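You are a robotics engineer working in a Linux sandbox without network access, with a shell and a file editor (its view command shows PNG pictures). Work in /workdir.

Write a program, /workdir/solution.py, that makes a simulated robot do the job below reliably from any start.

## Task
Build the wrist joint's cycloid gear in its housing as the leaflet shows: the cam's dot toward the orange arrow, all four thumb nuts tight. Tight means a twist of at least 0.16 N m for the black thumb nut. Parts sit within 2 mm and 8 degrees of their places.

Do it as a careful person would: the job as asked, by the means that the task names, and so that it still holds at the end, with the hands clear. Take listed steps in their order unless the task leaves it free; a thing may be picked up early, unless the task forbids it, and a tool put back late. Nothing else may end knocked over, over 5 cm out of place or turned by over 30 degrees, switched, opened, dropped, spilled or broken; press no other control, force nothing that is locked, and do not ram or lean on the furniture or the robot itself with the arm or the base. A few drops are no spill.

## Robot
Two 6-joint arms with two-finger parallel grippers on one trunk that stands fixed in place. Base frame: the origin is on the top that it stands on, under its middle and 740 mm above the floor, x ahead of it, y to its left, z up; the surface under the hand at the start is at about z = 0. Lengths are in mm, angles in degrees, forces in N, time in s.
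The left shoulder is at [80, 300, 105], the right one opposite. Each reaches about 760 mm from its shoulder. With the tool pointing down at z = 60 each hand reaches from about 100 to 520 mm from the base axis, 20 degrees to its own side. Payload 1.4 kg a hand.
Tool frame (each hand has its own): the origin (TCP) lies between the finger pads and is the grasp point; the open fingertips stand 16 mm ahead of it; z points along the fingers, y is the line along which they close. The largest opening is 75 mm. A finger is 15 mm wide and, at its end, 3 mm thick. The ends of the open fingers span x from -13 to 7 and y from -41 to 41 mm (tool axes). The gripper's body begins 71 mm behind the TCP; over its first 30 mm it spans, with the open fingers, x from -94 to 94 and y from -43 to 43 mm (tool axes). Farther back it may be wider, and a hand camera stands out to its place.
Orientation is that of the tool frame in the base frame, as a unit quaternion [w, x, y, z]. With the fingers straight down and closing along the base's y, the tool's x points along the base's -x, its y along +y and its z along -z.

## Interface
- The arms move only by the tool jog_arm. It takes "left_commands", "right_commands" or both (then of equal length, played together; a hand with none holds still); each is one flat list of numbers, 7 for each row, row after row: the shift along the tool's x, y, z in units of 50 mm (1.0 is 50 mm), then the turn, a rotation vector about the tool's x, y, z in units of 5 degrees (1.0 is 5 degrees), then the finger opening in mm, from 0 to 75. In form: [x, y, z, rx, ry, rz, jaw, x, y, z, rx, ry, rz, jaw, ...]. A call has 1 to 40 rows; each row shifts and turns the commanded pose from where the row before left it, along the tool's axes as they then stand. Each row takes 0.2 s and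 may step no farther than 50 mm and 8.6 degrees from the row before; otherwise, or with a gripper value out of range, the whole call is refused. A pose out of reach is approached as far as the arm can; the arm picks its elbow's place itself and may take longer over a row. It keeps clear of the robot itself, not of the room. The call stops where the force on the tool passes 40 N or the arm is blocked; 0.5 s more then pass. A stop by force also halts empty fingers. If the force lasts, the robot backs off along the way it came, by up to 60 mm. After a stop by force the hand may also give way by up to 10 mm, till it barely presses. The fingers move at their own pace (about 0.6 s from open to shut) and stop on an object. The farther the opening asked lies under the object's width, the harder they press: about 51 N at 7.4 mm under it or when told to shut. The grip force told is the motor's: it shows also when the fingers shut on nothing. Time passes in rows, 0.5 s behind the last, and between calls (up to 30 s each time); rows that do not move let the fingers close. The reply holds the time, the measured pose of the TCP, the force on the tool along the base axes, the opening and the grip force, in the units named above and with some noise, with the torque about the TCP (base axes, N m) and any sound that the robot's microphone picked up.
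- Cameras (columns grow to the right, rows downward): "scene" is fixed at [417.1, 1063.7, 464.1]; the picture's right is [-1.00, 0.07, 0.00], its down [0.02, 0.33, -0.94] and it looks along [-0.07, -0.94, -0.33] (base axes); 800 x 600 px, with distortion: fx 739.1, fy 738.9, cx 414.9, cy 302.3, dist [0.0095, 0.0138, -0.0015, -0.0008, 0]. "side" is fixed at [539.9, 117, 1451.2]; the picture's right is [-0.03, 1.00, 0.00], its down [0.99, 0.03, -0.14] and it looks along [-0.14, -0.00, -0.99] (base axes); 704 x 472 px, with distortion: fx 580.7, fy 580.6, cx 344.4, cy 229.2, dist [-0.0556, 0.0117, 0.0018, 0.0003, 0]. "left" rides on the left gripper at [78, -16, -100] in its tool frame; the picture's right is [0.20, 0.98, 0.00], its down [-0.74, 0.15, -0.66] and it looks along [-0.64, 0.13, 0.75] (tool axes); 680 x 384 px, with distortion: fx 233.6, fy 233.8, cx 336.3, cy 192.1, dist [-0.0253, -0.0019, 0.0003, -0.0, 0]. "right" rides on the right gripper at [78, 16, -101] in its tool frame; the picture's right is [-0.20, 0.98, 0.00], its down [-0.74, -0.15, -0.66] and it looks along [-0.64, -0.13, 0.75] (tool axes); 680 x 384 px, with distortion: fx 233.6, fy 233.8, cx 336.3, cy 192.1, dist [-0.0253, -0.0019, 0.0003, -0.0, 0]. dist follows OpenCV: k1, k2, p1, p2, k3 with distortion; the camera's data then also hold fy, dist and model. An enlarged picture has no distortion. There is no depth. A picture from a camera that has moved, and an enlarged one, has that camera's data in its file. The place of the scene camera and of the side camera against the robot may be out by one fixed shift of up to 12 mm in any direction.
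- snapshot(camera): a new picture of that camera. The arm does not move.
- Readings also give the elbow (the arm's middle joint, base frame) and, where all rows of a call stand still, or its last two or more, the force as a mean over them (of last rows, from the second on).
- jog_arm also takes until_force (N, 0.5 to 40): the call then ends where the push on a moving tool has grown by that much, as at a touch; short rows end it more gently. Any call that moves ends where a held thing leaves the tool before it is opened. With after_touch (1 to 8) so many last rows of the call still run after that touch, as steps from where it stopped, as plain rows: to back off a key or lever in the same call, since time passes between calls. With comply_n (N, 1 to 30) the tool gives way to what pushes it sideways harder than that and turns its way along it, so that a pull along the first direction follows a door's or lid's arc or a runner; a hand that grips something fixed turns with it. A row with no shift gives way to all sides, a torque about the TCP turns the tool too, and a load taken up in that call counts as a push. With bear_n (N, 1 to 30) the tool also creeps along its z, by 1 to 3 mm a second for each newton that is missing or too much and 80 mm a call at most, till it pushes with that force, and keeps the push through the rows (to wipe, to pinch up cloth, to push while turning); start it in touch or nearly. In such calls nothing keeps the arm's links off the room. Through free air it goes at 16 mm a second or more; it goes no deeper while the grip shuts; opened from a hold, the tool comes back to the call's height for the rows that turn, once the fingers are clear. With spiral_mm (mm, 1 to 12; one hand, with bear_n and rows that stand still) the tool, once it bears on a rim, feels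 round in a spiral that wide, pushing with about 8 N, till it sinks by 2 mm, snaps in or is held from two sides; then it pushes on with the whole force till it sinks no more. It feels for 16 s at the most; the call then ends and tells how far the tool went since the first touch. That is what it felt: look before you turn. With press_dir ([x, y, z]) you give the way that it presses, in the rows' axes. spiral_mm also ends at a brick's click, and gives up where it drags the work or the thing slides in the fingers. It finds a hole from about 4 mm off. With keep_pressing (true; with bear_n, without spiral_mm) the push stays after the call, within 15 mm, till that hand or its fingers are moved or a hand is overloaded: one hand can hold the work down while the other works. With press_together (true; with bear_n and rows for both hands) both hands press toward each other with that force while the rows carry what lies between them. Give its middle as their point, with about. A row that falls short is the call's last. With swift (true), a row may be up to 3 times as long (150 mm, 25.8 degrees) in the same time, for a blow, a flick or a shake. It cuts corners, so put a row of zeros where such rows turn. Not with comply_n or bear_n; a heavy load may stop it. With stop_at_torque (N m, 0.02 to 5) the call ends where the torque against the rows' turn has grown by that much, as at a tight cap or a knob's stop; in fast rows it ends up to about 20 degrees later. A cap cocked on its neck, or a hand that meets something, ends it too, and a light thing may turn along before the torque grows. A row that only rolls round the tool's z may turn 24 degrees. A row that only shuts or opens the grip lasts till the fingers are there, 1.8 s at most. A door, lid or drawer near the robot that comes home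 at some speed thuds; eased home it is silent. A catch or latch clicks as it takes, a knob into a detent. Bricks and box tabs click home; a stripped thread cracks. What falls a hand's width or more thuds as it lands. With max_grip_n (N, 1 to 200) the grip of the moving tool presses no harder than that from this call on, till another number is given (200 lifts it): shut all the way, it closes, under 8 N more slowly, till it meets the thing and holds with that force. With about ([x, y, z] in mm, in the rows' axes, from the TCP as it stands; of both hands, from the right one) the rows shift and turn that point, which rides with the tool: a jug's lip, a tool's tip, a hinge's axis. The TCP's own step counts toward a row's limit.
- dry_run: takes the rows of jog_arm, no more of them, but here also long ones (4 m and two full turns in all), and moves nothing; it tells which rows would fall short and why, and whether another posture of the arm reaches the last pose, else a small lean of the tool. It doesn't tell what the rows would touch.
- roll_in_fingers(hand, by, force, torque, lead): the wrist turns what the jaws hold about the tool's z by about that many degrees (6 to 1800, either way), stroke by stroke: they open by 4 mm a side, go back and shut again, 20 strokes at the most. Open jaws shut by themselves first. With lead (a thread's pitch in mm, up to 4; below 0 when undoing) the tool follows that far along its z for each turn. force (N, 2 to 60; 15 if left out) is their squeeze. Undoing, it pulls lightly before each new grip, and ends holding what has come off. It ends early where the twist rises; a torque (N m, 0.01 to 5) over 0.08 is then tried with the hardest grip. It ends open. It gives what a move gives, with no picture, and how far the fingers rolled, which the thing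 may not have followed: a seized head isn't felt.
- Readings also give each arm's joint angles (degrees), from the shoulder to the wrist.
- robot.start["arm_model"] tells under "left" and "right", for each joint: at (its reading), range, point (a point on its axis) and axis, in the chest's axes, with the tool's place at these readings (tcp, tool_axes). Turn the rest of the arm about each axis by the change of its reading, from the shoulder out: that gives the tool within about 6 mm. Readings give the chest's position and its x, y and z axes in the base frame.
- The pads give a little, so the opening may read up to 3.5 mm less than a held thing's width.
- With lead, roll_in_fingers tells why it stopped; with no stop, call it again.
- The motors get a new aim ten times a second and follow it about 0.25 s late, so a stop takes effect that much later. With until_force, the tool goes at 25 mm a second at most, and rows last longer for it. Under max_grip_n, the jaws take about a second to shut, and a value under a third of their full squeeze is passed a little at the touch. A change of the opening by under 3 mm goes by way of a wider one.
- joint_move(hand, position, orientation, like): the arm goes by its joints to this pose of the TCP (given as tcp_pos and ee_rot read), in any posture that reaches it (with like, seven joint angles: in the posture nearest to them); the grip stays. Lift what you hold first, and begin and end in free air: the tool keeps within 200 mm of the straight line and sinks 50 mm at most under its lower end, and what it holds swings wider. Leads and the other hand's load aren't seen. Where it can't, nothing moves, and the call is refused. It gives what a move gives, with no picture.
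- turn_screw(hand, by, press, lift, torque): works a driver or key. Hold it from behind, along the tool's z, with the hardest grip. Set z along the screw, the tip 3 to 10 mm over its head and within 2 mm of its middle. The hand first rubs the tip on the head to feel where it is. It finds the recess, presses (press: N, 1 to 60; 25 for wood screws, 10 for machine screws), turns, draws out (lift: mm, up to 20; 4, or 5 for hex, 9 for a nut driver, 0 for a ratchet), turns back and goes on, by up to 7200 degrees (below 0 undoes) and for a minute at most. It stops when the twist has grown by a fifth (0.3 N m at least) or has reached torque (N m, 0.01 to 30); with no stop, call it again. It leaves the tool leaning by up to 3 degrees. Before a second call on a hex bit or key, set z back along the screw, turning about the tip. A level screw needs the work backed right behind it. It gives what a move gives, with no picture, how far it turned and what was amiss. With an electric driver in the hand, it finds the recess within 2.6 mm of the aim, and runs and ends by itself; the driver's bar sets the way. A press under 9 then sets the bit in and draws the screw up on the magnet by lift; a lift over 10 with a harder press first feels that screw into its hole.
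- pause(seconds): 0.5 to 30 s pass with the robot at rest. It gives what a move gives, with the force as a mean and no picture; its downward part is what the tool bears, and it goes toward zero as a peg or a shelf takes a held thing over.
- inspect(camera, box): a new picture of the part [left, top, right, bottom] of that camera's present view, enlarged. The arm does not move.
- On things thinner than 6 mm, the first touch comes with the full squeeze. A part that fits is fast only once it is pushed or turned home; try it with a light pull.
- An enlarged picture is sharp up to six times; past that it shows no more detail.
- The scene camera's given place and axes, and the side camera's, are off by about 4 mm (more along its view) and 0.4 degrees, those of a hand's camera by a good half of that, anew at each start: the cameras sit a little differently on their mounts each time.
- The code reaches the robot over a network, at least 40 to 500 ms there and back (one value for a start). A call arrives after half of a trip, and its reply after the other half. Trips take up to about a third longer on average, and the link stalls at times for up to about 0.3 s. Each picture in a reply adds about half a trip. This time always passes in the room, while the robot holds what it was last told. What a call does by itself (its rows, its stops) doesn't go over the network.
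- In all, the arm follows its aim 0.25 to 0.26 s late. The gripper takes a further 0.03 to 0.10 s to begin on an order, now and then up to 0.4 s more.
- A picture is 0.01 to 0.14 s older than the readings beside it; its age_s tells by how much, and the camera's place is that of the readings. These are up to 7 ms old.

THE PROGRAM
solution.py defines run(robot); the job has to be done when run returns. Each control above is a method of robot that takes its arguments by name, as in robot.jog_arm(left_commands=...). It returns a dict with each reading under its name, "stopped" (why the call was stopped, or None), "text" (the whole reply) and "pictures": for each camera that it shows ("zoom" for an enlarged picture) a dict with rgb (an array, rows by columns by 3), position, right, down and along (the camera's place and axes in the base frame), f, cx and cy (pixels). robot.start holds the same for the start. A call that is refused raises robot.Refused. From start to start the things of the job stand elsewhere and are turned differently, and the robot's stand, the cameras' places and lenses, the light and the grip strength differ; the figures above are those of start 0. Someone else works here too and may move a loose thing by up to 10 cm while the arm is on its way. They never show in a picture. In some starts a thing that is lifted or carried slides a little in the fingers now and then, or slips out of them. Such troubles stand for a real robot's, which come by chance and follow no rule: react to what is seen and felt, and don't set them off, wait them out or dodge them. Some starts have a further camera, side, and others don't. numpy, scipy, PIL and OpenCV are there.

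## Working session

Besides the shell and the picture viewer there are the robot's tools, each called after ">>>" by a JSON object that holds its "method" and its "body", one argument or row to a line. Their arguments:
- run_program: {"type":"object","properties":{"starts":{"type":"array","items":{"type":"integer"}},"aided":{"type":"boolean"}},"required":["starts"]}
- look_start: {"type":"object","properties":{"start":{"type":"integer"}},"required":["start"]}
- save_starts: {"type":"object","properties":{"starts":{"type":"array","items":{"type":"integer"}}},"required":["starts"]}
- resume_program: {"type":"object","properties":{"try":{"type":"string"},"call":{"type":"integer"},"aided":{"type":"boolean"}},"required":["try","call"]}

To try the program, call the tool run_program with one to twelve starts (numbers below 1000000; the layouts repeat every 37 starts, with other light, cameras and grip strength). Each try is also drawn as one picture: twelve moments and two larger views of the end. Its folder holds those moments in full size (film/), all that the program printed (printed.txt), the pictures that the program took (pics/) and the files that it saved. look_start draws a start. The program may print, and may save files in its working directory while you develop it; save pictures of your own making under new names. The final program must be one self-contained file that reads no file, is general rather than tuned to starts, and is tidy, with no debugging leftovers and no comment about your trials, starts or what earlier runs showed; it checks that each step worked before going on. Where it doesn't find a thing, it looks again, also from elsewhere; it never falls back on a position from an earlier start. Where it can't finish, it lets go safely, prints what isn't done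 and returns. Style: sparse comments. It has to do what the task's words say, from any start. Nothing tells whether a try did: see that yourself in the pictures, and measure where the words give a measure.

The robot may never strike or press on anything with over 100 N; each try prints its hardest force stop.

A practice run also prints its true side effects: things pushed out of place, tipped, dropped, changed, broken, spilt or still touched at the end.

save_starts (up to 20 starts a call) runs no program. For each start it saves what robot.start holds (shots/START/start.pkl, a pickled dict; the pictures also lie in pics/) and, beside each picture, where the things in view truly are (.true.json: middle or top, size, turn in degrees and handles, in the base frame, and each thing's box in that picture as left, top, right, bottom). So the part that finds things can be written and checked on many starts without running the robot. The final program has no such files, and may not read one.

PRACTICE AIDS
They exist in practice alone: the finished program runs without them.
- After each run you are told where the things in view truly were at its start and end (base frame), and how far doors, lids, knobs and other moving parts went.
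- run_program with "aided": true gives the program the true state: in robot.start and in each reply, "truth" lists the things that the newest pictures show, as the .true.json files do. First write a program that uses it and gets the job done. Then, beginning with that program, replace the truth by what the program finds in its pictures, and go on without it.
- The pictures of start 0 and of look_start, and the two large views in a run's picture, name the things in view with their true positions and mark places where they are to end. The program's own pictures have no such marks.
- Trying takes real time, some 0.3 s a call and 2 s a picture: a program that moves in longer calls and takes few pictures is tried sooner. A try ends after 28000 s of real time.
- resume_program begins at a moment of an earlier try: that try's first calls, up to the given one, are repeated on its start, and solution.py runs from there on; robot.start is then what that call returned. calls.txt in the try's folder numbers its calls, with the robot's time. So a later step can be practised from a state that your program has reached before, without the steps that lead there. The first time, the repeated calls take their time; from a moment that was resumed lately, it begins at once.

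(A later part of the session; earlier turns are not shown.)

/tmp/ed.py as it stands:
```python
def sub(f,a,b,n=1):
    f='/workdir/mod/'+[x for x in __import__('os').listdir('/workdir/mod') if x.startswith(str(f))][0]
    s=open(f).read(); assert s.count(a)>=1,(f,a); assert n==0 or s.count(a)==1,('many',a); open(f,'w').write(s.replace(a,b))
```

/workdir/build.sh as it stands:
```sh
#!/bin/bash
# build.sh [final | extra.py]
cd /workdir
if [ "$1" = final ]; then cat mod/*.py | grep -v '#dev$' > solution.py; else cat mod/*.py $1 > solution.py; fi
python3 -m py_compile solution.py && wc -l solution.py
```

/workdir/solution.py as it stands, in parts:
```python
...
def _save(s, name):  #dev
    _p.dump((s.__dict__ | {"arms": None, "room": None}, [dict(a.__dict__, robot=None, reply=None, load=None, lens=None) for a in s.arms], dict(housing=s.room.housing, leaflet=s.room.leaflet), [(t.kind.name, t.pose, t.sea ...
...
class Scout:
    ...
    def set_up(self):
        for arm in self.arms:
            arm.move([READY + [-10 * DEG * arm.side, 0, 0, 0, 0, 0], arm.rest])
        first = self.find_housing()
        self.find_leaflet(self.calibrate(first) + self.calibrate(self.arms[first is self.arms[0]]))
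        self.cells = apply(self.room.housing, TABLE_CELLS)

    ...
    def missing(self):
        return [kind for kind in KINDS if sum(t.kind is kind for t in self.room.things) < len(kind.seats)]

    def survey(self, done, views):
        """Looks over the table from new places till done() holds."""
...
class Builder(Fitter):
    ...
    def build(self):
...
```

```bash
cd /workdir && cat mod/85_fitting.py dev/x_hard.py
```

```text
# ---------------------------------------------------------------- setting parts in

# Where to aim beside the seat on each try: toward the camera and across, in units of the part's leeway.
TRIALS = [(0, 0), (0, 0), (1, 0), (-1, 0), (0, 1), (0, -1), (1.8, 0), (-1.8, 0), (1, 1), (-1, -1), (1, -1), (-1, 1)]
TIGHT = 0.2
STROKE_STEP = 8 * DEG
NUT_OPENING = NUT.width + 16


class Fitter(Handler):
    def press_home(self, arm, seated, level):
        """Lowers the held part with a light push; tells how far it stays up."""
        lag = arm.aimed() - arm.q
        while True:
            depth = max(level - 12, -4.5)
            path = arm.joints(seated @ shift(z=[(level + depth) / 2, depth]) @ inv(arm.hold)) + lag
            if np.isnan(path).any():
                raise Trouble(f"the {arm.name} arm cannot reach the seat")
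            arm.move(path, 6)
            log("    push", depth, step_of(inv(seated) @ arm.held_pose()) / [DEG, DEG, DEG, 1, 1, 1], arm.force)  #dev
            before, level = level, (inv(seated) @ arm.held_pose())[2, 3]
            if before - level < 2 or (level < 1.8 and depth < -4):
                return level

    def set_in(self, arm, seat):
        """Lines the held part up over its seat by eye and pushes it home; False if it is badly held for that."""
        kind, room = arm.load.kind, self.room
        folds, rise = kind.folds or 36, hover_height(kind, seat)
        places = kind.seats[seat] @ spin(2, np.arange(folds) * 2 * np.pi / folds)
        costs = self.seat_effort(arm, room.housing @ places @ inv(arm.hold), kind.width + 5, rise)
        if not np.isfinite(costs.min()):
            return False
        place = places[costs.argmin()]
        gate = kind.mouth + 2.5 - place[2, 3]
        hover = shift(z=rise) @ room.housing @ place @ inv(arm.hold)
        self.go(arm, self.vantage(arm, hover, apply(room.housing, HOUSING.samples[::3, :3]), [], 0.35))
        log("set", kind.name, seat, arm.name, "q", arm.q / DEG, "cost", costs.min(), "aside", (arm.tool() - hover)[:3, 3])  #dev
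        self.study_hold(arm)
        housing = first_seen = self.look_at_housing(arm, room.housing)
        if norm((arm.tool() - hover)[:2, 3]) > 15:
            self.go(arm, arm.joints(hover), 8.0)
        toward = inv(room.housing @ place) @ arm.camera()
        toward = spin(2, np.arctan2(toward[1, 3], toward[0, 3]))
        for trial in TRIALS:
            aside = shift(*apply(toward, [1.1 * trial[0], 1.1 * trial[1], 0]))
            for look in range(5):
                miss = step_of(inv(housing @ place @ aside) @ arm.held_pose())
                log("  miss", miss / [DEG, DEG, DEG, 1, 1, 1], "lag", (arm.aimed() - arm.q) / DEG)  #dev
                if miss[5] < gate + 3 and norm(miss[3:5]) + abs(miss[2]) * kind.radius * bool(kind.folds) < 0.7 + 0.2 * look:
                    break
                goal = housing @ place @ aside @ shift(z=gate + 6 * (miss[5] > gate + 16)) @ inv(arm.hold)
                if np.isnan(arm.joints(goal)).any():
                    return False
                if miss[5] > gate + 10:
                    arm.nudge(shift(z=3) @ goal)
                arm.settle(goal, 0.6, arm.hold[:3, 3])
                self.study_hold(arm)
                housing = self.look_at_housing(arm, first_seen, 0.35 if kind is COVER else 0.7)
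            level = self.press_home(arm, housing @ place @ aside, gate)
            if level < 2.8 and norm((inv(housing @ place) @ arm.held_pose())[:2, 3]) < 3.3:
                log("SEATED", kind.name, TRIALS.index(trial), apply(inv(toward), (inv(housing @ place) @ arm.held_pose())[:3, 3]))  #dev
                self.release(arm, seat, housing, place)
                return True
            log("STUCK", kind.name, trial, apply(inv(toward), (inv(housing @ place) @ arm.held_pose())[:3, 3]))  #dev
            arm.nudge(housing @ place @ shift(z=gate + 4) @ inv(arm.hold))
            self.study_hold(arm)
            housing = self.look_at_housing(arm, first_seen, 0.35 if kind is COVER else 0.7)
        return False

    def release(self, arm, seat, housing, place):
        """Lets go of a part in its seat, and looks whether it stays there as it should."""
        thing, kind, room = arm.load, arm.load.kind, self.room
        tool = housing @ place @ inv(arm.hold)
        self.let_go(arm, room.housing @ place, 7)
        thing.seat = seat
        arm.steer(shift(z=min(hover_height(kind, seat), 20)) @ tool)
        arm.steer(shift(z=max(hover_height(kind, seat), 35)) @ tool)
        if kind is COVER:
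            miss = inv(housing) @ self.look_at_housing(arm, housing, 2.0)
        else:
            miss = self.misfit(arm, thing, self.look_at_housing(arm, housing))
        log("SITS", kind.name, None if miss is None else step_of(miss) / [DEG, DEG, DEG, 1, 1, 1])  #dev
        if miss is None:
            self.lose(thing)
        elif norm(miss[:3, 3]) > 2.3 or tilt_of(miss) > 4 * DEG:
            thing.seat, thing.pose = None, thing.pose @ miss

    def misfit(self, arm, thing, housing):
        """How a built-in part stands against its pose on the map; None if it does not show."""
        kind, seen = thing.kind, housing @ inv(self.room.housing)
        others = [(HOUSING, housing)] + [(t.kind.shape, seen @ t.pose) for t in self.room.built() if t is not thing]
        expected = seen @ thing.pose
        picture = arm.zoom(cage(expected @ shift(z=-5), kind.radius + 4, kind.height + 14))
        guesses = [(0, expected @ shift(z=z)) for z in (0, -2, 2, 4, 7, 11, 15)]
        fit = best_fit(picture, kind.shape, guesses, [0.02, 0.02, 0.1, 0.6, 0.6, 5], 1.2, others, expected)
        log("  misfit", kind.name, fit.quality, fit.count, show("sits", picture, (kind.shape, fit.pose, others)))  #dev
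        return inv(expected) @ fit.pose if fit.quality > 0.55 else None

    # ---- parts that fell on the housing

    def search_gear(self, kind):
        """Looks over the housing from several sides for a missing part."""
        room, spent = self.room, []
        for _ in range(3):
            arm = self.take_outlook(cage(room.housing @ shift(z=20), 55, 30), [f[:2] for f in room.fixtures()], spent)
            spent.append(arm.camera()[:3, 3])
            self.notice(arm)
            if kind not in self.missing():
                return
            housing = self.look_at_housing(arm, room.housing)
            pose = self.find_on_gear(arm, kind, housing)
            if pose is not None:
                thing = Thing(kind, room.housing @ inv(housing) @ pose)
                room.things.append(thing)
                return self.take_as_seated(thing)

    def find_on_gear(self, arm, kind, housing):
        room, seen = self.room, housing @ inv(self.room.housing)
        parts = [(t.kind, seen @ t.pose) for t in room.things if norm(t.middle() - housing[:3, 3]) < 170]
        others = [(HOUSING, housing)] + [(other.shape, pose) for other, pose in parts]
        picture = arm.zoom(cage(housing, 130 if kind is COVER else 88, 65))
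        eye = picture.place[:3, 3]
        if kind is COVER:
            fit = max((fit_fallen(picture, kind, apply(housing, z * UP), 75, []) for z in (35, 62)), key=merit)
            log("  fallen", kind.name, fit.quality, fit.count, show("fallen", picture, (kind.shape, fit.pose)))  #dev
            return fit.pose if fit.quality > 0.65 else None
        mask = colours(picture, arm.tone)[kind.colour]
        v, u = np.nonzero(mask)
        spots = picture.on_level(np.c_[u, v], housing[2, 3] + 1) if len(u) else np.zeros((0, 3))
        over = solid(boxes=[([-70, -70, 0], [70, 70, 60])]).hides(apply(inv(housing), spots), apply(inv(housing), eye))
        mask[v, u] = over & unhidden(picture, spots, [(o.shape, pose) for o, pose in parts if o.colour == kind.colour])
        pixel = norm(eye - housing[:3, 3]) / picture.f
        mask = cv2.morphologyEx(mask.astype("u1"), cv2.MORPH_OPEN, np.ones((int(1.5 / pixel) + 1,) * 2, "u1"))
        mask = cv2.morphologyEx(mask, cv2.MORPH_CLOSE, np.ones((int(kind.radius / 2 / pixel) + 1,) * 2, "u1"))
        for centre, _, _ in sorted(patches(mask, 0.3 * (kind.radius / pixel) ** 2), key=lambda patch: -patch[1])[:3]:
            ray = np.vstack([picture.on_level([centre], housing[2, 3] + z) for z in range(75, -20, -2)])
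            gaps = np.min([distance_to(shape, apply(inv(pose), ray)) for shape, pose in others], 0)
            middle = ray[(gaps < min(kind.radius, kind.height / 2)).argmax() or -1]
            close = arm.zoom(cage(shift(*middle - 12 * UP), 1.7 * kind.radius + 8, 24))
            fit = fit_fallen(close, kind, middle, 5 + kind.radius / 2, [])
            fit = refine([close], kind.shape, fit.pose, [0.1, 0.1, 0.1, 4, 4, 4], 1.0, others)
            log("  fallen", kind.name, fit.quality, fit.count, apply(inv(housing), kind.middle(fit.pose)), tilt_of(fit.pose) / DEG, apply(inv(housing), middle), show("fallen", close, (kind.shape, fit.pose, others)))  #dev
            if fit.quality > 0.7 and well_seen(close, kind, fit):
                return fit.pose
        return None

    def take_as_seated(self, thing):
        """Counts a part as built in if it has dropped into a free seat."""
        kind, room = thing.kind, self.room
        for seat in set(range(len(kind.seats))) - {t.seat for t in room.built(kind)}:
            place = room.housing @ kind.seats[seat]
            pose = turned_like(thing.pose, place, kind)
            miss = step_of(inv(place) @ pose)
            if norm(miss[3:5]) < 2 and abs(miss[5]) < 3 and norm(miss[:3]) < 6 * DEG:
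                thing.seat, thing.pose = seat, place

    # ---- the thumb nuts

    def widest_stroke(self, thing):
        """The arm and the row of grasps, in clockwise order, that turn a nut farthest in one go."""
        turns, best = -STROKE_STEP * np.arange(90), (0.0, None, None)
        for arm, pitch in product(self.arms, (4, 11, 18, 26, 34)):
            options = grasp(NUT.tips[0], pitch * DEG, turns)
            q = arm.joints(np.array([thing.pose @ shift(z=z) @ options for z in (0, -9, 25)]), 4 * DEG)
            fine = ~np.isnan(q).any((0, 2))
            if fine.any():
                fine[fine] = self.room.clearance(arm, q[0, fine], NUT_OPENING, enough=4) > 2
            first = 0
            for k in range(len(turns)):
                if not fine[k] or (k > first and abs(q[0, k] - q[0, k - 1]).max() > 3 * STROKE_STEP):
                    first = k + 1
                    continue
                score = (k - first) * (1 - 0.005 * abs(pitch - 11)) * (1 - norm(arm.foot - thing.middle()) / 2000)
                best = max(best, (score, arm, options[first:k + 1]), key=lambda option: option[0])
        if best[0] < 2:
            raise Trouble("a thumb nut cannot be turned")
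        return best[1:]

    def tighten(self, thing):
        """Runs a nut down its stud, stroke by stroke, till it bears on the cover and takes the twist."""
        room, (arm, options) = self.room, self.widest_stroke(thing)
        log("tighten", thing.seat, arm.name, len(options))  #dev
        arm.jaw, housing = NUT_OPENING, room.housing
        self.go(arm, arm.joints(shift(z=25) @ thing.pose @ options[0]))
        twisted = False
        for _ in range(int(14 * 2 * np.pi / STROKE_STEP / len(options))):
            housing = self.look_at_housing(arm, housing)
            miss = self.misfit(arm, thing, housing)
            if miss is None:
                raise Trouble("a thumb nut does not show on its stud")
            thing.pose = thing.pose @ shift(z=miss[2, 3])
            level = thing.pose[2, 3] - PLATE_HEIGHT - NUT_SEAT
            log("NUT", level, miss[:2, 3], twisted)  #dev
            pose = housing @ inv(room.housing) @ thing.pose
            if twisted and level < 1.8:
                thing.tight = True
                arm.steer(shift(z=35) @ arm.tool())
                return
            arm.steer(pose @ options[0])
            arm.settle(pose @ options[0], 1.0)
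            arm.grip(NUT.width - 8)
            done, twisted = self.stroke(arm, pose, options, level)
            arm.grip(NUT_OPENING)
            back = arm.joints(pose @ shift(z=1) @ options[done::-1])
            arm.play(back[~np.isnan(back[:, 0])])
            arm.trim_aim()
        raise Trouble("a thumb nut does not come tight")

    def stroke(self, arm, pose, options, level):
        """Turns the gripped nut, slowly where it may meet the cover; tells how far, and whether it came tight."""
        path = arm.joints(pose @ shift(z=-3) @ options)
        if np.isnan(path).any() or not arm.holds():
            raise Trouble("a thumb nut is not gripped")
        free = int((level - 1.5) / THREAD_PITCH * 2 * np.pi / STROKE_STEP)
        done, twists = 0, [0.0]
        while done < len(path) - 1:
            last = min(max(free, done + (1 if twists[-1] > TIGHT / 2 else 2)), len(path) - 1)
            arm.play(path[done + 1:last + 1])
            done = last
            log("    turn", done, arm.torque, arm.width, (inv(pose @ options[done]) @ arm.tool())[:3, 3], (arm.aimed() - arm.q) / DEG)  #dev
            if done < free and arm.torque[2] < 0.3:
                arm.drags.append(arm.torque[2])
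            twists.append(arm.torque[2] - np.median(arm.drags[-9:]))
            if min(twists[-2:]) > TIGHT:
                return done, True
        return done, False


def run(robot):
    b = Builder(robot); b.set_up(); b.survey(lambda: not b.missing(), 14); _save(b, "survey"); room = b.room
    far = lambda t: min(norm(a.foot - t.middle()) for a in b.arms)
    out = [k.name for k in b.missing()]; n = len(room.things)
    for _ in range(16):
        b.survey(lambda: len(room.things) >= n, 5)
        L = [t for t in room.loose() if far(t) > 630 and not t.moves or not stands(t.pose)]
        if not L: break
        t = max(L, key=far); plan = b.plan_move(t); log("HARD", t.kind.name, far(t), plan.cost, plan.spare)
        out.append("%s%.0f/%.0f/%.0f" % (t.kind.name[0], far(t), tilt_of(t.pose) / DEG, plan.cost))
        if np.isfinite(plan.cost): b.attempt(lambda: b.handle(plan, None))
        else:
            pull = b.plan_pull(t)
            if pull: log("PULL", 180 - tilt_of(pull[1]) / DEG, pull[2]); b.attempt(lambda: b.pull_near(t, *pull))
            else: out.append("none"); b.lose(t)
    print(*out)
```

```bash
cd /workdir && cat > /tmp/e1.py <<'EOF'
import sys; sys.path.insert(0,'/tmp')
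from ed import sub
sub(90, '''    def build(self):
        self.survey(lambda: not self.missing(), 14)
''', '''    def assemble(self):
        self.set_up()
        self.survey(lambda: not self.missing(), 14)
''')
sub(90, '''            _save(self, kind.name.split()[-1])  #dev
        for nut in''', '''            _save(self, kind.name.split()[-1])  #dev

    def tighten_nuts(self):
        for nut in''')
sub(90, '''    try:
        builder.set_up()
        builder.build()
    except Trouble as trouble:
        print(f"Stopping: {trouble}.")
''', '''    for stage in (builder.assemble, builder.tighten_nuts):
        try:
            stage()
        except Trouble as trouble:
            print(f"Giving up: {trouble}.")
''')
EOF
python3 /tmp/e1.py && ./build.sh && tail -22 solution.py && python3 -c "import solution" && cat /tmp/stat.py
```

```text
2392 solution.py

    def stand_back(self):
        for arm in self.arms:
            self.go(arm, arm.rest)

    def undone(self):
        left = [f"{len(kind.seats) - len(self.room.built(kind))} x {kind.name} not set in"
                for kind in KINDS if len(self.room.built(kind)) < len(kind.seats)]
        loose = len(NUT.seats) - sum(nut.tight for nut in self.room.built(NUT))
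        return left + [f"{loose} x thumb nut not tight"] * bool(loose)


def run(robot):
    builder = Builder(robot)
    for stage in (builder.assemble, builder.tighten_nuts):
        try:
            stage()
        except Trouble as trouble:
            print(f"Giving up: {trouble}.")
    any(builder.attempt(builder.stand_back) for _ in range(3))
    print("Not done: " + ", ".join(builder.undone()) + "." if builder.undone() else "The gear is built.")

import glob,re,sys,collections,numpy as np
run=sys.argv[1]; lv=[]
for f in sorted(glob.glob(f'/workdir/runs/{run}_*/log.txt')):
    L=open(f).read().split('\n'); c=collections.Counter(); last=None
    for l in L:
        w=l.split()
        if len(w)<3: continue
        if w[2] in('STUCK','LOST'): c[w[2][:2]+':'+w[3][:4]]+=1
        if w[2] in('SLID','put','hook','astray','fallen'): c[w[2]]+=1
        if w[2]=='width' and float(w[4])<20: c['miss']+=1
        if w[2]=='NUT':
            if w[-1]=='True' and float(w[3])<1.8: lv.append(float(w[3]))
            elif w[-1]=='True': c['falsetight']+=1
    print(f.split('start')[1][:-8],L[-2].split()[:2],' '.join(f'{k}={v}' for k,v in sorted(c.items())))
print('levels',np.round(np.percentile(lv,[0,10,50,90,100]),1))
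```

>>> {"method": "run_program", "body": {
  "starts": [137,140,141,142,144,146,132,134,139,143,145,147]
}}

```text
start 137: the program ran to its end; ended at 1853 s after 1375 calls; force stops 0; side effects: none; picture: runs/028_start137/film.png
truly, at the start (base frame, mm): eccentric cam middle [400.0, 210.0, 9.0], turned 23.0 degrees; bronze roller middle [667.0, 349.0, 8.0], turned -76.0 degrees; bronze roller middle [292.0, 296.0, 8.0], turned -114.0 degrees; bronze roller middle [557.0, 291.0, 8.0], turned -58.0 degrees; bronze roller middle [447.0, 250.0, 8.0], turned 2.0 degrees; bronze roller middle [545.0, 82.0, 8.0], turned 30.0 degrees; bronze roller middle [484.0, 118.0, 8.0], turned -140.0 degrees; bronze roller middle [556.0, 362.0, 8.0], turned -16.0 degrees; bronze roller middle [365.0, 262.0, 8.0], turned -20.0 degrees; cycloid disc middle [527.0, 163.0, 12.0], turned 35.0 degrees; output flange middle [283.0, -227.0, 20.0], turned 165.0 degrees; ball bearing middle [258.0, 1.0, 5.0], turned -57.0 degrees; gear cover middle [318.0, -85.0, 11.0], turned -132.0 degrees; black thumb nut middle [306.0, 138.0, 8.0], turned 95.0 degrees; black thumb nut middle [174.0, 86.0, 8.0], turned -48.0 degrees; black thumb nut middle [321.0, -321.0, 8.0], turned -40.0 degrees
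truly, at the end (base frame, mm): eccentric cam middle [391.0, 87.0, 65.0], turned -134.0 degrees; bronze roller middle [357.0, 88.0, 64.0], turned -110.0 degrees; bronze roller middle [418.0, 114.0, 64.0], turned -139.0 degrees; bronze roller middle [393.0, 125.0, 64.0], turned -74.0 degrees; bronze roller middle [418.0, 63.0, 64.0], turned -11.0 degrees; bronze roller middle [393.0, 52.0, 64.0], turned 43.0 degrees; bronze roller middle [367.0, 63.0, 64.0], turned -24.0 degrees; bronze roller middle [367.0, 114.0, 64.0], turned -50.0 degrees; bronze roller middle [428.0, 88.0, 64.0], turned -26.0 degrees; cycloid disc middle [390.0, 86.0, 68.0], turned 19.0 degrees; output flange middle [393.0, 88.0, 94.0], turned 174.0 degrees; ball bearing middle [393.0, 88.0, 90.0], turned -32.0 degrees; gear cover middle [393.0, 88.0, 97.0], turned -45.0 degrees; black thumb nut middle [392.0, 18.0, 101.0], turned 59.0 degrees; black thumb nut middle [463.0, 88.0, 101.0], turned -23.0 degrees; black thumb nut middle [322.0, 88.0, 101.0], turned -8.0 degrees
The gear is built.

start 140: the program ran to its end; ended at 1851 s after 1390 calls; force stops 0; side effects: none; picture: runs/028_start140/film.png
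truly, at the start (base frame, mm): eccentric cam middle [454.0, -62.0, 9.0], turned -44.0 degrees; bronze roller middle [231.0, 66.0, 8.0], turned 129.0 degrees; bronze roller middle [140.0, 69.0, 8.0], turned -105.0 degrees; bronze roller middle [275.0, 43.0, 8.0], turned -50.0 degrees; bronze roller middle [397.0, 6.0, 8.0], turned 144.0 degrees; bronze roller middle [221.0, -133.0, 8.0], turned -36.0 degrees; bronze roller middle [334.0, 14.0, 8.0], turned -112.0 degrees; bronze roller middle [240.0, -44.0, 8.0], turned -137.0 degrees; bronze roller middle [308.0, -39.0, 8.0], turned -109.0 degrees; cycloid disc middle [165.0, 187.0, 12.0], turned -176.0 degrees; output flange middle [204.0, -253.0, 20.0], turned 179.0 degrees; ball bearing middle [507.0, -509.0, 5.0], turned 9.0 degrees; gear cover middle [472.0, -265.0, 11.0], turned -45.0 degrees; black thumb nut middle [283.0, -381.0, 8.0], turned 178.0 degrees; black thumb nut middle [693.0, -280.0, 8.0], turned 46.0 degrees; black thumb nut middle [408.0, -495.0, 8.0], turned 36.0 degrees
truly, at the end (base frame, mm): eccentric cam middle [373.0, -139.0, 65.0], turned -44.0 degrees; bronze roller middle [346.0, -163.0, 64.0], turned 94.0 degrees; bronze roller middle [371.0, -174.0, 64.0], turned -154.0 degrees; bronze roller middle [346.0, -112.0, 64.0], turned -66.0 degrees; bronze roller middle [335.0, -138.0, 64.0], turned 178.0 degrees; bronze roller middle [407.0, -138.0, 64.0], turned -72.0 degrees; bronze roller middle [397.0, -113.0, 64.0], turned -138.0 degrees; bronze roller middle [371.0, -102.0, 64.0], turned -173.0 degrees; bronze roller middle [397.0, -163.0, 64.0], turned -134.0 degrees; cycloid disc middle [373.0, -140.0, 68.0], turned 58.0 degrees; output flange middle [371.0, -137.0,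 94.0], turned -148.0 degrees; ball bearing middle [371.0, -137.0, 90.0], turned 63.0 degrees; gear cover middle [371.0, -137.0, 97.0], turned -45.0 degrees; black thumb nut middle [371.0, -209.0, 101.0], turned 90.0 degrees; black thumb nut middle [442.0, -138.0, 101.0], turned 21.0 degrees; black thumb nut middle [301.0, -138.0, 101.0], turned 65.0 degrees
Mishap: the right arm was stopped: stopped in row 3 (right hand): the held thing left the tool; the commanded pose is now the measured one.
The gear is built.

start 141: the program ran to its end; ended at 2003 s after 1390 calls; force stops 0; side effects: none; picture: runs/028_start141/film.png
truly, at the start (base frame, mm): eccentric cam middle [265.0, 249.0, 9.0], turned 30.0 degrees; bronze roller middle [512.0, 371.0, 8.0], turned 55.0 degrees; bronze roller middle [572.0, 394.0, 8.0], turned -72.0 degrees; bronze roller middle [242.0, 302.0, 8.0], turned 71.0 degrees; bronze roller middle [298.0, 290.0, 8.0], turned -167.0 degrees; bronze roller middle [365.0, 234.0, 8.0], turned -46.0 degrees; bronze roller middle [402.0, 323.0, 8.0], turned 31.0 degrees; bronze roller middle [586.0, 216.0, 8.0], turned -136.0 degrees; bronze roller middle [400.0, 42.0, 8.0], turned 17.0 degrees; cycloid disc middle [215.0, 113.0, 12.0], turned 101.0 degrees; output flange middle [106.0, -129.0, 20.0], turned 178.0 degrees; ball bearing middle [258.0, -246.0, 5.0], turned -60.0 degrees; gear cover middle [283.0, -49.0, 11.0], turned -132.0 degrees; black thumb nut middle [120.0, 49.0, 8.0], turned 173.0 degrees; black thumb nut middle [66.0, -52.0, 8.0], turned 134.0 degrees; black thumb nut middle [427.0, 221.0, 8.0], turned -141.0 degrees
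truly, at the end (base frame, mm): eccentric cam middle [356.0, 122.0, 65.0], turned -135.0 degrees; bronze roller middle [332.0, 149.0, 64.0], turned 30.0 degrees; bronze roller middle [321.0, 124.0, 64.0], turned -98.0 degrees; bronze roller middle [383.0, 149.0, 64.0], turned 16.0 degrees; bronze roller middle [383.0, 98.0, 64.0], turned 169.0 degrees; bronze roller middle [357.0, 88.0, 64.0], turned -122.0 degrees; bronze roller middle [393.0, 124.0, 64.0], turned 15.0 degrees; bronze roller middle [357.0, 160.0, 64.0], turned -142.0 degrees; bronze roller middle [332.0, 98.0, 64.0], turned 153.0 degrees; cycloid disc middle [357.0, 122.0, 68.0], turned 174.0 degrees; output flange middle [358.0, 124.0, 94.0], turned 173.0 degrees; ball bearing middle [358.0, 123.0, 90.0], turned -15.0 degrees; gear cover middle [358.0, 124.0, 97.0], turned -45.0 degrees; black thumb nut middle [357.0, 194.0, 101.0], turned -171.0 degrees; black thumb nut middle [286.0, 124.0, 101.0], turned 145.0 degrees; black thumb nut middle [357.0, 53.0, 101.0], turned 166.0 degrees
The gear is built.

start 142: the program ran to its end; ended at 1618 s after 1280 calls; force stops 0; side effects: none; picture: runs/028_start142/film.png
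truly, at the start (base frame, mm): eccentric cam middle [456.0, 451.0, 9.0], turned 175.0 degrees; bronze roller middle [450.0, 362.0, 8.0], turned -86.0 degrees; bronze roller middle [486.0, 142.0, 8.0], turned 138.0 degrees; bronze roller middle [424.0, 46.0, 8.0], turned -142.0 degrees; bronze roller middle [454.0, 267.0, 8.0], turned -32.0 degrees; bronze roller middle [379.0, 10.0, 8.0], turned -73.0 degrees; bronze roller middle [326.0, 396.0, 8.0], turned 54.0 degrees; bronze roller middle [382.0, 247.0, 8.0], turned -28.0 degrees; bronze roller middle [500.0, 379.0, 8.0], turned 35.0 degrees; cycloid disc middle [611.0, 217.0, 12.0], turned 162.0 degrees; output flange middle [367.0, 332.0, 20.0], turned 54.0 degrees; ball bearing middle [131.0, 38.0, 5.0], turned 29.0 degrees; gear cover middle [273.0, -26.0, 11.0], turned -40.0 degrees; black thumb nut middle [197.0, 48.0, 8.0], turned 54.0 degrees; black thumb nut middle [178.0, 147.0, 8.0], turned 125.0 degrees; black thumb nut middle [148.0, -77.0, 8.0], turned 12.0 degrees
truly, at the end (base frame, mm): eccentric cam middle [356.0, 122.0, 65.0], turned -134.0 degrees; bronze roller middle [383.0, 98.0, 64.0], turned 126.0 degrees; bronze roller middle [332.0, 98.0, 64.0], turned -176.0 degrees; bronze roller middle [383.0, 149.0, 64.0], turned -66.0 degrees; bronze roller middle [357.0, 88.0, 64.0], turned -58.0 degrees; bronze roller middle [332.0, 149.0, 64.0], turned -21.0 degrees; bronze roller middle [393.0, 124.0, 64.0], turned -22.0 degrees; bronze roller middle [321.0, 124.0, 64.0], turned -10.0 degrees; cycloid disc middle [356.0, 121.0, 68.0], turned 122.0 degrees; output flange middle [357.0, 124.0, 94.0], turned 19.0 degrees; ball bearing middle [357.0, 123.0, 90.0], turned 74.0 degrees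; gear cover middle [357.0, 123.0, 97.0], turned 45.0 degrees; black thumb nut middle [357.0, 53.0, 101.0], turned 43.0 degrees; black thumb nut middle [357.0, 194.0, 101.0], turned 122.0 degrees; black thumb nut middle [428.0, 124.0, 101.0], turned 30.0 degrees; black thumb nut middle [286.0, 124.0, 101.0], turned -87.0 degrees
The gear is built.

start 144: the program ran to its end; ended at 1829 s after 1309 calls; force stops 0; side effects: none; picture: runs/028_start144/film.png
truly, at the start (base frame, mm): eccentric cam middle [405.0, 195.0, 9.0], turned 153.0 degrees; bronze roller middle [427.0, 131.0, 8.0], turned -55.0 degrees; bronze roller middle [498.0, 253.0, 8.0], turned 58.0 degrees; bronze roller middle [351.0, 170.0, 8.0], turned -171.0 degrees; bronze roller middle [236.0, 160.0, 8.0], turned 136.0 degrees; bronze roller middle [494.0, 310.0, 8.0], turned -177.0 degrees; bronze roller middle [462.0, 289.0, 8.0], turned -60.0 degrees; bronze roller middle [308.0, 289.0, 8.0], turned 112.0 degrees; bronze roller middle [526.0, 170.0, 8.0], turned -35.0 degrees; cycloid disc middle [230.0, 8.0, 12.0], turned 120.0 degrees; output flange middle [94.0, -80.0, 20.0], turned 122.0 degrees; ball bearing middle [112.0, 34.0, 5.0], turned 113.0 degrees; gear cover middle [283.0, -120.0, 11.0], turned -132.0 degrees; black thumb nut middle [156.0, -134.0, 8.0], turned -156.0 degrees; black thumb nut middle [-2.0, -81.0, 8.0], turned -89.0 degrees; black thumb nut middle [187.0, -223.0, 8.0], turned -106.0 degrees
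truly, at the end (base frame, mm): eccentric cam middle [356.0, 51.0, 65.0], turned -135.0 degrees; bronze roller middle [332.0, 28.0, 64.0], turned -70.0 degrees; bronze roller middle [357.0, 89.0, 64.0], turned 33.0 degrees; bronze roller middle [357.0, 17.0, 64.0], turned 104.0 degrees; bronze roller middle [383.0, 28.0, 64.0], turned 140.0 degrees; bronze roller middle [321.0, 53.0, 64.0], turned 138.0 degrees; bronze roller middle [332.0, 78.0, 64.0], turned -105.0 degrees; bronze roller middle [383.0, 79.0, 64.0], turned 75.0 degrees; bronze roller middle [393.0, 53.0, 64.0], turned -30.0 degrees; cycloid disc middle [357.0, 51.0, 68.0], turned 174.0 degrees; output flange middle [358.0, 53.0, 94.0], turned -135.0 degrees; ball bearing middle [358.0, 53.0, 90.0], turned 148.0 degrees; gear cover middle [358.0, 53.0, 97.0], turned -45.0 degrees; black thumb nut middle [357.0, 124.0, 101.0], turned -137.0 degrees; black thumb nut middle [286.0, 53.0, 101.0], turned -149.0 degrees; black thumb nut middle [428.0, 53.0, 101.0], turned -102.0 degrees
Mishap: the left arm was stopped: out of reach.
The gear is built.

start 146: the program ran to its end; ended at 1676 s after 1294 calls; force stops 0; side effects: none; picture: runs/028_start146/film.png
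truly, at the start (base frame, mm): eccentric cam middle [144.0, -187.0, 9.0], turned 22.0 degrees; bronze roller middle [431.0, 131.0, 8.0], turned 179.0 degrees; bronze roller middle [418.0, 57.0, 8.0], turned -154.0 degrees; bronze roller middle [460.0, 31.0, 8.0], turned -151.0 degrees; bronze roller middle [347.0, -35.0, 8.0], turned -98.0 degrees; bronze roller middle [216.0, -209.0, 8.0], turned 105.0 degrees; bronze roller middle [338.0, 17.0, 8.0], turned 45.0 degrees; bronze roller middle [62.0, -75.0, 8.0], turned -122.0 degrees; bronze roller middle [179.0, -142.0, 8.0], turned -34.0 degrees; cycloid disc middle [315.0, 169.0, 12.0], turned -122.0 degrees; output flange middle [168.0, -522.0, 20.0], turned -140.0 degrees; ball bearing middle [409.0, -278.0, 5.0], turned -154.0 degrees; gear cover middle [385.0, -385.0, 11.0], turned -87.0 degrees; black thumb nut middle [191.0, -296.0, 8.0], turned 118.0 degrees; black thumb nut middle [597.0, -522.0, 8.0], turned 123.0 degrees; black thumb nut middle [156.0, -399.0, 8.0], turned -137.0 degrees
truly, at the end (base frame, mm): eccentric cam middle [315.0, -213.0, 65.0], turned -90.0 degrees; bronze roller middle [289.0, -236.0, 64.0], turned 130.0 degrees; bronze roller middle [289.0, -185.0, 64.0], turned -173.0 degrees; bronze roller middle [315.0, -174.0, 64.0], turned -172.0 degrees; bronze roller middle [351.0, -210.0, 64.0], turned -118.0 degrees; bronze roller middle [315.0, -246.0, 64.0], turned 25.0 degrees; bronze roller middle [340.0, -185.0, 64.0], turned 37.0 degrees; bronze roller middle [279.0, -210.0, 64.0], turned 158.0 degrees; bronze roller middle [340.0, -236.0, 64.0], turned -65.0 degrees; cycloid disc middle [316.0, -212.0, 68.0], turned -141.0 degrees; output flange middle [315.0,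 -210.0, 94.0], turned -39.0 degrees; gear cover middle [315.0, -210.0, 97.0], turned 0.0 degrees; black thumb nut middle [365.0, -260.0, 101.0], turned 135.0 degrees; black thumb nut middle [265.0, -260.0, 101.0], turned 106.0 degrees; black thumb nut middle [365.0, -160.0, 101.0], turned -137.0 degrees; black thumb nut middle [265.0, -160.0, 101.0], turned 114.0 degrees
The gear is built.

start 132: the program ran to its end; ended at 1863 s after 1535 calls; force stops 0; side effects: none; picture: runs/028_start132/film.png
truly, at the start (base frame, mm): eccentric cam middle [261.0, 206.0, 9.0], turned -118.0 degrees; bronze roller middle [347.0, 5.0, 8.0], turned 57.0 degrees; bronze roller middle [273.0, 74.0, 8.0], turned 91.0 degrees; bronze roller middle [321.0, -37.0, 8.0], turned -69.0 degrees; bronze roller middle [265.0, -174.0, 8.0], turned 123.0 degrees; bronze roller middle [93.0, -29.0, 8.0], turned 72.0 degrees; bronze roller middle [498.0, -128.0, 8.0], turned 153.0 degrees; bronze roller middle [159.0, -3.0, 8.0], turned -102.0 degrees; bronze roller middle [309.0, 107.0, 8.0], turned -124.0 degrees; cycloid disc middle [238.0, -91.0, 12.0], turned 120.0 degrees; output flange middle [518.0, -547.0, 20.0], turned -132.0 degrees; ball bearing middle [458.0, -226.0, 5.0], turned -135.0 degrees; gear cover middle [541.0, -286.0, 11.0], turned -43.0 degrees; black thumb nut middle [289.0, -260.0, 8.0], turned 151.0 degrees; black thumb nut middle [770.0, -265.0, 8.0], turned 80.0 degrees; black thumb nut middle [577.0, -448.0, 8.0], turned 158.0 degrees
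truly, at the end (base frame, mm): eccentric cam middle [373.0, -139.0, 65.0], turned -44.0 degrees; bronze roller middle [371.0, -102.0, 64.0], turned 15.0 degrees; bronze roller middle [346.0, -112.0, 64.0], turned 67.0 degrees; bronze roller middle [407.0, -138.0, 64.0], turned -114.0 degrees; bronze roller middle [397.0, -163.0, 64.0], turned 98.0 degrees; bronze roller middle [371.0, -174.0, 64.0], turned -3.0 degrees; bronze roller middle [397.0, -112.0, 64.0], turned -161.0 degrees; bronze roller middle [335.0, -138.0, 64.0], turned -125.0 degrees; bronze roller middle [346.0, -163.0, 64.0], turned 171.0 degrees; cycloid disc middle [373.0, -140.0, 68.0], turned 109.0 degrees; output flange middle [372.0, -138.0, 94.0], turned -96.0 degrees; ball bearing middle [372.0, -138.0, 90.0], turned -129.0 degrees; gear cover middle [372.0, -137.0, 97.0], turned -45.0 degrees; black thumb nut middle [442.0, -138.0, 101.0], turned 136.0 degrees; black thumb nut middle [371.0, -209.0, 101.0], turned 59.0 degrees; black thumb nut middle [371.0, -67.0, 101.0], turned 164.0 degrees
The gear is built.

start 134: the program ran to its end; ended at 2098 s after 1478 calls; force stops 0; side effects: none; picture: runs/028_start134/film.png
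truly, at the start (base frame, mm): eccentric cam middle [209.0, 88.0, 9.0], turned 134.0 degrees; bronze roller middle [378.0, 34.0, 8.0], turned 121.0 degrees; bronze roller middle [290.0, 84.0, 8.0], turned 97.0 degrees; bronze roller middle [253.0, -82.0, 8.0], turned -16.0 degrees; bronze roller middle [227.0, 234.0, 8.0], turned 56.0 degrees; bronze roller middle [220.0, -154.0, 8.0], turned -10.0 degrees; bronze roller middle [169.0, -89.0, 8.0], turned 84.0 degrees; bronze roller middle [373.0, 225.0, 8.0], turned -35.0 degrees; bronze roller middle [253.0, -17.0, 8.0], turned 112.0 degrees; cycloid disc middle [363.0, 300.0, 12.0], turned 149.0 degrees; output flange middle [440.0, -279.0, 20.0], turned -66.0 degrees; ball bearing middle [729.0, -313.0, 5.0], turned -87.0 degrees; gear cover middle [537.0, -180.0, 11.0], turned -36.0 degrees; black thumb nut middle [748.0, -158.0, 8.0], turned -161.0 degrees; black thumb nut middle [531.0, -422.0, 8.0], turned -58.0 degrees; black thumb nut middle [625.0, -255.0, 8.0], turned -17.0 degrees
truly, at the end (base frame, mm): eccentric cam middle [373.0, -69.0, 65.0], turned -46.0 degrees; bronze roller middle [345.0, -42.0, 64.0], turned 96.0 degrees; bronze roller middle [397.0, -42.0, 64.0], turned 83.0 degrees; bronze roller middle [397.0, -93.0, 64.0], turned -3.0 degrees; bronze roller middle [372.0, -103.0, 64.0], turned -9.0 degrees; bronze roller middle [371.0, -31.0, 64.0], turned -45.0 degrees; bronze roller middle [335.0, -67.0, 64.0], turned 60.0 degrees; bronze roller middle [346.0, -93.0, 64.0], turned 89.0 degrees; bronze roller middle [408.0, -67.0, 64.0], turned 117.0 degrees; cycloid disc middle [374.0, -70.0, 68.0], turned 109.0 degrees; output flange middle [371.0, -67.0, 94.0], turned -45.0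 degrees; ball bearing middle [371.0, -67.0, 90.0], turned -41.0 degrees; gear cover middle [371.0, -66.0, 97.0], turned -45.0 degrees; black thumb nut middle [371.0, -138.0, 101.0], turned -165.0 degrees; black thumb nut middle [371.0, 4.0, 101.0], turned -39.0 degrees; black thumb nut middle [442.0, -67.0, 101.0], turned -29.0 degrees
The gear is built.

start 139: the program ran to its end; ended at 1874 s after 1429 calls; force stops 0; side effects: none; picture: runs/028_start139/film.png
truly, at the start (base frame, mm): eccentric cam middle [160.0, 185.0, 9.0], turned -28.0 degrees; bronze roller middle [204.0, 58.0, 8.0], turned -157.0 degrees; bronze roller middle [294.0, 102.0, 8.0], turned 149.0 degrees; bronze roller middle [87.0, -10.0, 8.0], turned 4.0 degrees; bronze roller middle [340.0, 273.0, 8.0], turned -106.0 degrees; bronze roller middle [303.0, 54.0, 8.0], turned 47.0 degrees; bronze roller middle [292.0, 146.0, 8.0], turned -41.0 degrees; bronze roller middle [403.0, 58.0, 8.0], turned 79.0 degrees; bronze roller middle [256.0, 71.0, 8.0], turned -81.0 degrees; cycloid disc middle [232.0, -88.0, 12.0], turned -156.0 degrees; output flange middle [408.0, -255.0, 20.0], turned -63.0 degrees; ball bearing middle [769.0, -174.0, 5.0], turned 75.0 degrees; gear cover middle [534.0, -154.0, 11.0], turned 134.0 degrees; black thumb nut middle [491.0, -447.0, 8.0], turned 54.0 degrees; black thumb nut middle [492.0, -23.0, 8.0], turned -97.0 degrees; black thumb nut middle [485.0, -282.0, 8.0], turned -177.0 degrees
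truly, at the end (base frame, mm): eccentric cam middle [373.0, -69.0, 65.0], turned -45.0 degrees; bronze roller middle [371.0, -31.0, 64.0], turned 156.0 degrees; bronze roller middle [397.0, -42.0, 64.0], turned 123.0 degrees; bronze roller middle [346.0, -93.0, 64.0], turned -31.0 degrees; bronze roller middle [397.0, -93.0, 64.0], turned 22.0 degrees; bronze roller middle [335.0, -67.0, 64.0], turned -67.0 degrees; bronze roller middle [346.0, -42.0, 64.0], turned 20.0 degrees; bronze roller middle [407.0, -67.0, 64.0], turned -125.0 degrees; cycloid disc middle [374.0, -68.0, 68.0], turned -148.0 degrees; output flange middle [371.0, -67.0, 94.0], turned -45.0 degrees; ball bearing middle [372.0, -67.0, 90.0], turned 107.0 degrees; gear cover middle [371.0, -67.0, 97.0], turned 135.0 degrees; black thumb nut middle [371.0, -138.0, 101.0], turned 54.0 degrees; black thumb nut middle [442.0, -67.0, 101.0], turned -132.0 degrees; black thumb nut middle [301.0, -67.0, 101.0], turned -163.0 degrees; black thumb nut middle [371.0, 4.0, 101.0], turned 112.0 degrees
The gear is built.

start 143: the program ran to its end; ended at 1972 s after 1542 calls; force stops 0; side effects: none; picture: runs/028_start143/film.png
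truly, at the start (base frame, mm): eccentric cam middle [159.0, 98.0, 9.0], turned -150.0 degrees; bronze roller middle [96.0, 64.0, 8.0], turned -39.0 degrees; bronze roller middle [228.0, 207.0, 8.0], turned -172.0 degrees; bronze roller middle [282.0, 160.0, 8.0], turned -20.0 degrees; bronze roller middle [279.0, 17.0, 8.0], turned 117.0 degrees; bronze roller middle [310.0, 138.0, 8.0], turned 142.0 degrees; bronze roller middle [317.0, 102.0, 8.0], turned 137.0 degrees; bronze roller middle [278.0, -73.0, 8.0], turned -104.0 degrees; bronze roller middle [48.0, 146.0, 8.0], turned 11.0 degrees; cycloid disc middle [189.0, -97.0, 12.0], turned 89.0 degrees; output flange middle [285.0, -162.0, 20.0], turned -21.0 degrees; ball bearing middle [403.0, 38.0, 5.0], turned -118.0 degrees; gear cover middle [531.0, -170.0, 11.0], turned 103.0 degrees; black thumb nut middle [708.0, -351.0, 8.0], turned -66.0 degrees; black thumb nut middle [472.0, -18.0, 8.0], turned -10.0 degrees; black thumb nut middle [607.0, -303.0, 8.0], turned 172.0 degrees
truly, at the end (base frame, mm): eccentric cam middle [373.0, -69.0, 65.0], turned -46.0 degrees; bronze roller middle [335.0, -67.0, 64.0], turned 15.0 degrees; bronze roller middle [346.0, -93.0, 64.0], turned 163.0 degrees; bronze roller middle [346.0, -41.0, 64.0], turned -44.0 degrees; bronze roller middle [407.0, -67.0, 64.0], turned 83.0 degrees; bronze roller middle [371.0, -31.0, 64.0], turned 96.0 degrees; bronze roller middle [396.0, -42.0, 64.0], turned 110.0 degrees; bronze roller middle [397.0, -93.0, 64.0], turned -90.0 degrees; bronze roller middle [371.0, -103.0, 64.0], turned -83.0 degrees; cycloid disc middle [372.0, -70.0, 68.0], turned 58.0 degrees; output flange middle [371.0, -67.0, 94.0], turned 7.0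 degrees; ball bearing middle [372.0, -67.0, 90.0], turned -124.0 degrees; gear cover middle [372.0, -67.0, 97.0], turned 135.0 degrees; black thumb nut middle [371.0, 4.0, 101.0], turned -51.0 degrees; black thumb nut middle [442.0, -67.0, 101.0], turned -84.0 degrees; black thumb nut middle [301.0, -67.0, 101.0], turned 177.0 degrees
Mishap: the right arm was stopped: out of reach.
The gear is built.

start 145: the program ran to its end; ended at 1986 s after 1335 calls; force stops 0; side effects: none; picture: runs/028_start145/film.png
truly, at the start (base frame, mm): eccentric cam middle [419.0, 305.0, 9.0], turned 168.0 degrees; bronze roller middle [439.0, 134.0, 8.0], turned -86.0 degrees; bronze roller middle [458.0, 168.0, 8.0], turned -78.0 degrees; bronze roller middle [292.0, 267.0, 8.0], turned 134.0 degrees; bronze roller middle [301.0, 146.0, 8.0], turned 29.0 degrees; bronze roller middle [247.0, 210.0, 8.0], turned 76.0 degrees; bronze roller middle [591.0, 270.0, 8.0], turned 138.0 degrees; bronze roller middle [413.0, 178.0, 8.0], turned -89.0 degrees; bronze roller middle [478.0, 39.0, 8.0], turned -67.0 degrees; cycloid disc middle [728.0, 70.0, 12.0], turned 48.0 degrees; output flange middle [251.0, 84.0, 20.0], turned 46.0 degrees; ball bearing middle [8.0, -111.0, 5.0], turned 78.0 degrees; gear cover middle [299.0, -86.0, 11.0], turned -133.0 degrees; black thumb nut middle [171.0, -170.0, 8.0], turned 11.0 degrees; black thumb nut middle [136.0, 93.0, 8.0], turned 175.0 degrees; black thumb nut middle [154.0, -32.0, 8.0], turned -46.0 degrees
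truly, at the end (base frame, mm): eccentric cam middle [356.0, 51.0, 65.0], turned -134.0 degrees; bronze roller middle [357.0, 17.0, 64.0], turned -92.0 degrees; bronze roller middle [383.0, 79.0, 64.0], turned -103.0 degrees; bronze roller middle [332.0, 78.0, 64.0], turned 87.0 degrees; bronze roller middle [332.0, 27.0, 64.0], turned 4.0 degrees; bronze roller middle [357.0, 89.0, 64.0], turned 62.0 degrees; bronze roller middle [321.0, 53.0, 64.0], turned 113.0 degrees; bronze roller middle [393.0, 53.0, 64.0], turned -75.0 degrees; bronze roller middle [383.0, 28.0, 64.0], turned -102.0 degrees; cycloid disc middle [355.0, 51.0, 68.0], turned 19.0 degrees; output flange middle [357.0, 53.0, 94.0], turned 71.0 degrees; ball bearing middle [358.0, 53.0, 90.0], turned -166.0 degrees; gear cover middle [358.0, 53.0, 97.0], turned -45.0 degrees; black thumb nut middle [428.0, 53.0, 101.0], turned 9.0 degrees; black thumb nut middle [357.0, 124.0, 101.0], turned -177.0 degrees; black thumb nut middle [357.0, -18.0, 101.0], turned -115.0 degrees
The gear is built.

start 147: the program ran to its end; ended at 1846 s after 1400 calls; force stops 0; side effects: none; picture: runs/028_start147/film.png
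truly, at the start (base frame, mm): eccentric cam middle [454.0, 214.0, 9.0], turned 116.0 degrees; bronze roller middle [346.0, 27.0, 8.0], turned -144.0 degrees; bronze roller middle [434.0, 303.0, 8.0], turned 39.0 degrees; bronze roller middle [541.0, 371.0, 8.0], turned -162.0 degrees; bronze roller middle [567.0, 391.0, 8.0], turned -49.0 degrees; bronze roller middle [488.0, 271.0, 8.0], turned 175.0 degrees; bronze roller middle [478.0, 324.0, 8.0], turned 88.0 degrees; bronze roller middle [446.0, 139.0, 8.0], turned 101.0 degrees; bronze roller middle [386.0, 373.0, 8.0], turned -141.0 degrees; cycloid disc middle [260.0, 219.0, 12.0], turned 88.0 degrees; output flange middle [367.0, 265.0, 20.0], turned -40.0 degrees; ball bearing middle [192.0, 61.0, 5.0], turned -54.0 degrees; gear cover middle [248.0, -47.0, 11.0], turned -139.0 degrees; black thumb nut middle [231.0, -192.0, 8.0], turned -1.0 degrees; black thumb nut middle [72.0, -45.0, 8.0], turned -41.0 degrees; black thumb nut middle [116.0, 99.0, 8.0], turned -2.0 degrees
truly, at the end (base frame, mm): eccentric cam middle [356.0, 122.0, 65.0], turned -135.0 degrees; bronze roller middle [357.0, 88.0, 64.0], turned 40.0 degrees; bronze roller middle [332.0, 149.0, 64.0], turned 173.0 degrees; bronze roller middle [321.0, 124.0, 64.0], turned 150.0 degrees; bronze roller middle [393.0, 124.0, 64.0], turned 170.0 degrees; bronze roller middle [383.0, 149.0, 64.0], turned 31.0 degrees; bronze roller middle [332.0, 98.0, 64.0], turned -92.0 degrees; cycloid disc middle [357.0, 121.0, 68.0], turned 122.0 degrees; output flange middle [357.0, 124.0, 94.0], turned -84.0 degrees; ball bearing middle [357.0, 124.0, 90.0], turned -18.0 degrees; gear cover middle [358.0, 124.0, 97.0], turned -45.0 degrees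; black thumb nut middle [428.0, 124.0, 101.0], turned 1.0 degrees; black thumb nut middle [286.0, 124.0, 101.0], turned -19.0 degrees; black thumb nut middle [357.0, 53.0, 101.0], turned 10.0 degrees; black thumb nut middle [357.0, 194.0, 101.0], turned 100.0 degrees
Mishap: the left arm was stopped: stopped in row 8 (left hand): the held thing left the tool; the commanded pose is now the measured one.
Mishap: the left arm was stopped: stopped in row 7 (left hand): the held thing left the tool; the commanded pose is now the measured one.
The gear is built.
```

```bash
cd /workdir && cp -r mod /tmp/mod_v28 && python3 /tmp/stat.py 028 && ls runs/028_start137/film | head -20 && ls runs/028_start137 | grep -v ov_
```

```text
132 ['1858.1', '242'] LO:roll=4 ST:disc=1 ST:thum=1 hook=4 miss=2 put=4
134 ['2091.1', '231'] LO:roll=1 ST:disc=1 ST:roll=2 hook=4 put=4
137 ['1849.7', '182'] ST:roll=2 put=1
139 ['1869.5', '215'] LO:roll=1 ST:bear=1 ST:thum=2 hook=6 put=2
140 ['1844.9', '208'] LO:thum=1 hook=2 put=3
141 ['1999.3', '180'] ST:bear=2 put=1
142 ['1614.1', '181'] put=1
143 ['1966.1', '267'] LO:roll=2 ST:disc=1 ST:roll=1 hook=8 put=5
144 ['1824.8', '201'] LO:roll=1 LO:thum=1 put=3
145 ['1981.5', '186'] LO:thum=1 hook=2 put=1
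146 ['1670.8', '198'] ST:disc=2 put=1
147 ['1842.0', '203'] LO:roll=1 LO:thum=1 put=4
levels [-1.1 -0.6 -0.1  0.3  0.8]
00_0s.png
01_57s.png
02_106s.png
03_170s.png
04_267s.png
05_409s.png
06_658s.png
07_814s.png
08_1006s.png
09_1242s.png
10_1530s.png
11_1853s.png
bearing.state
calls.txt
cam.state
cover.state
disc.state
film
film.png
flange.state
log.txt
nut.state
pics
printed.txt
rec.pkl
roller.state
solution.py
survey.state
```

```bash
cd /workdir && python3 - <<'EOF'
from PIL import Image
import glob
fs=sorted(glob.glob('runs/028_*/film.png'))
im=Image.open(fs[0]); print(im.size)
EOF
```

```text
(1280, 1000)
```

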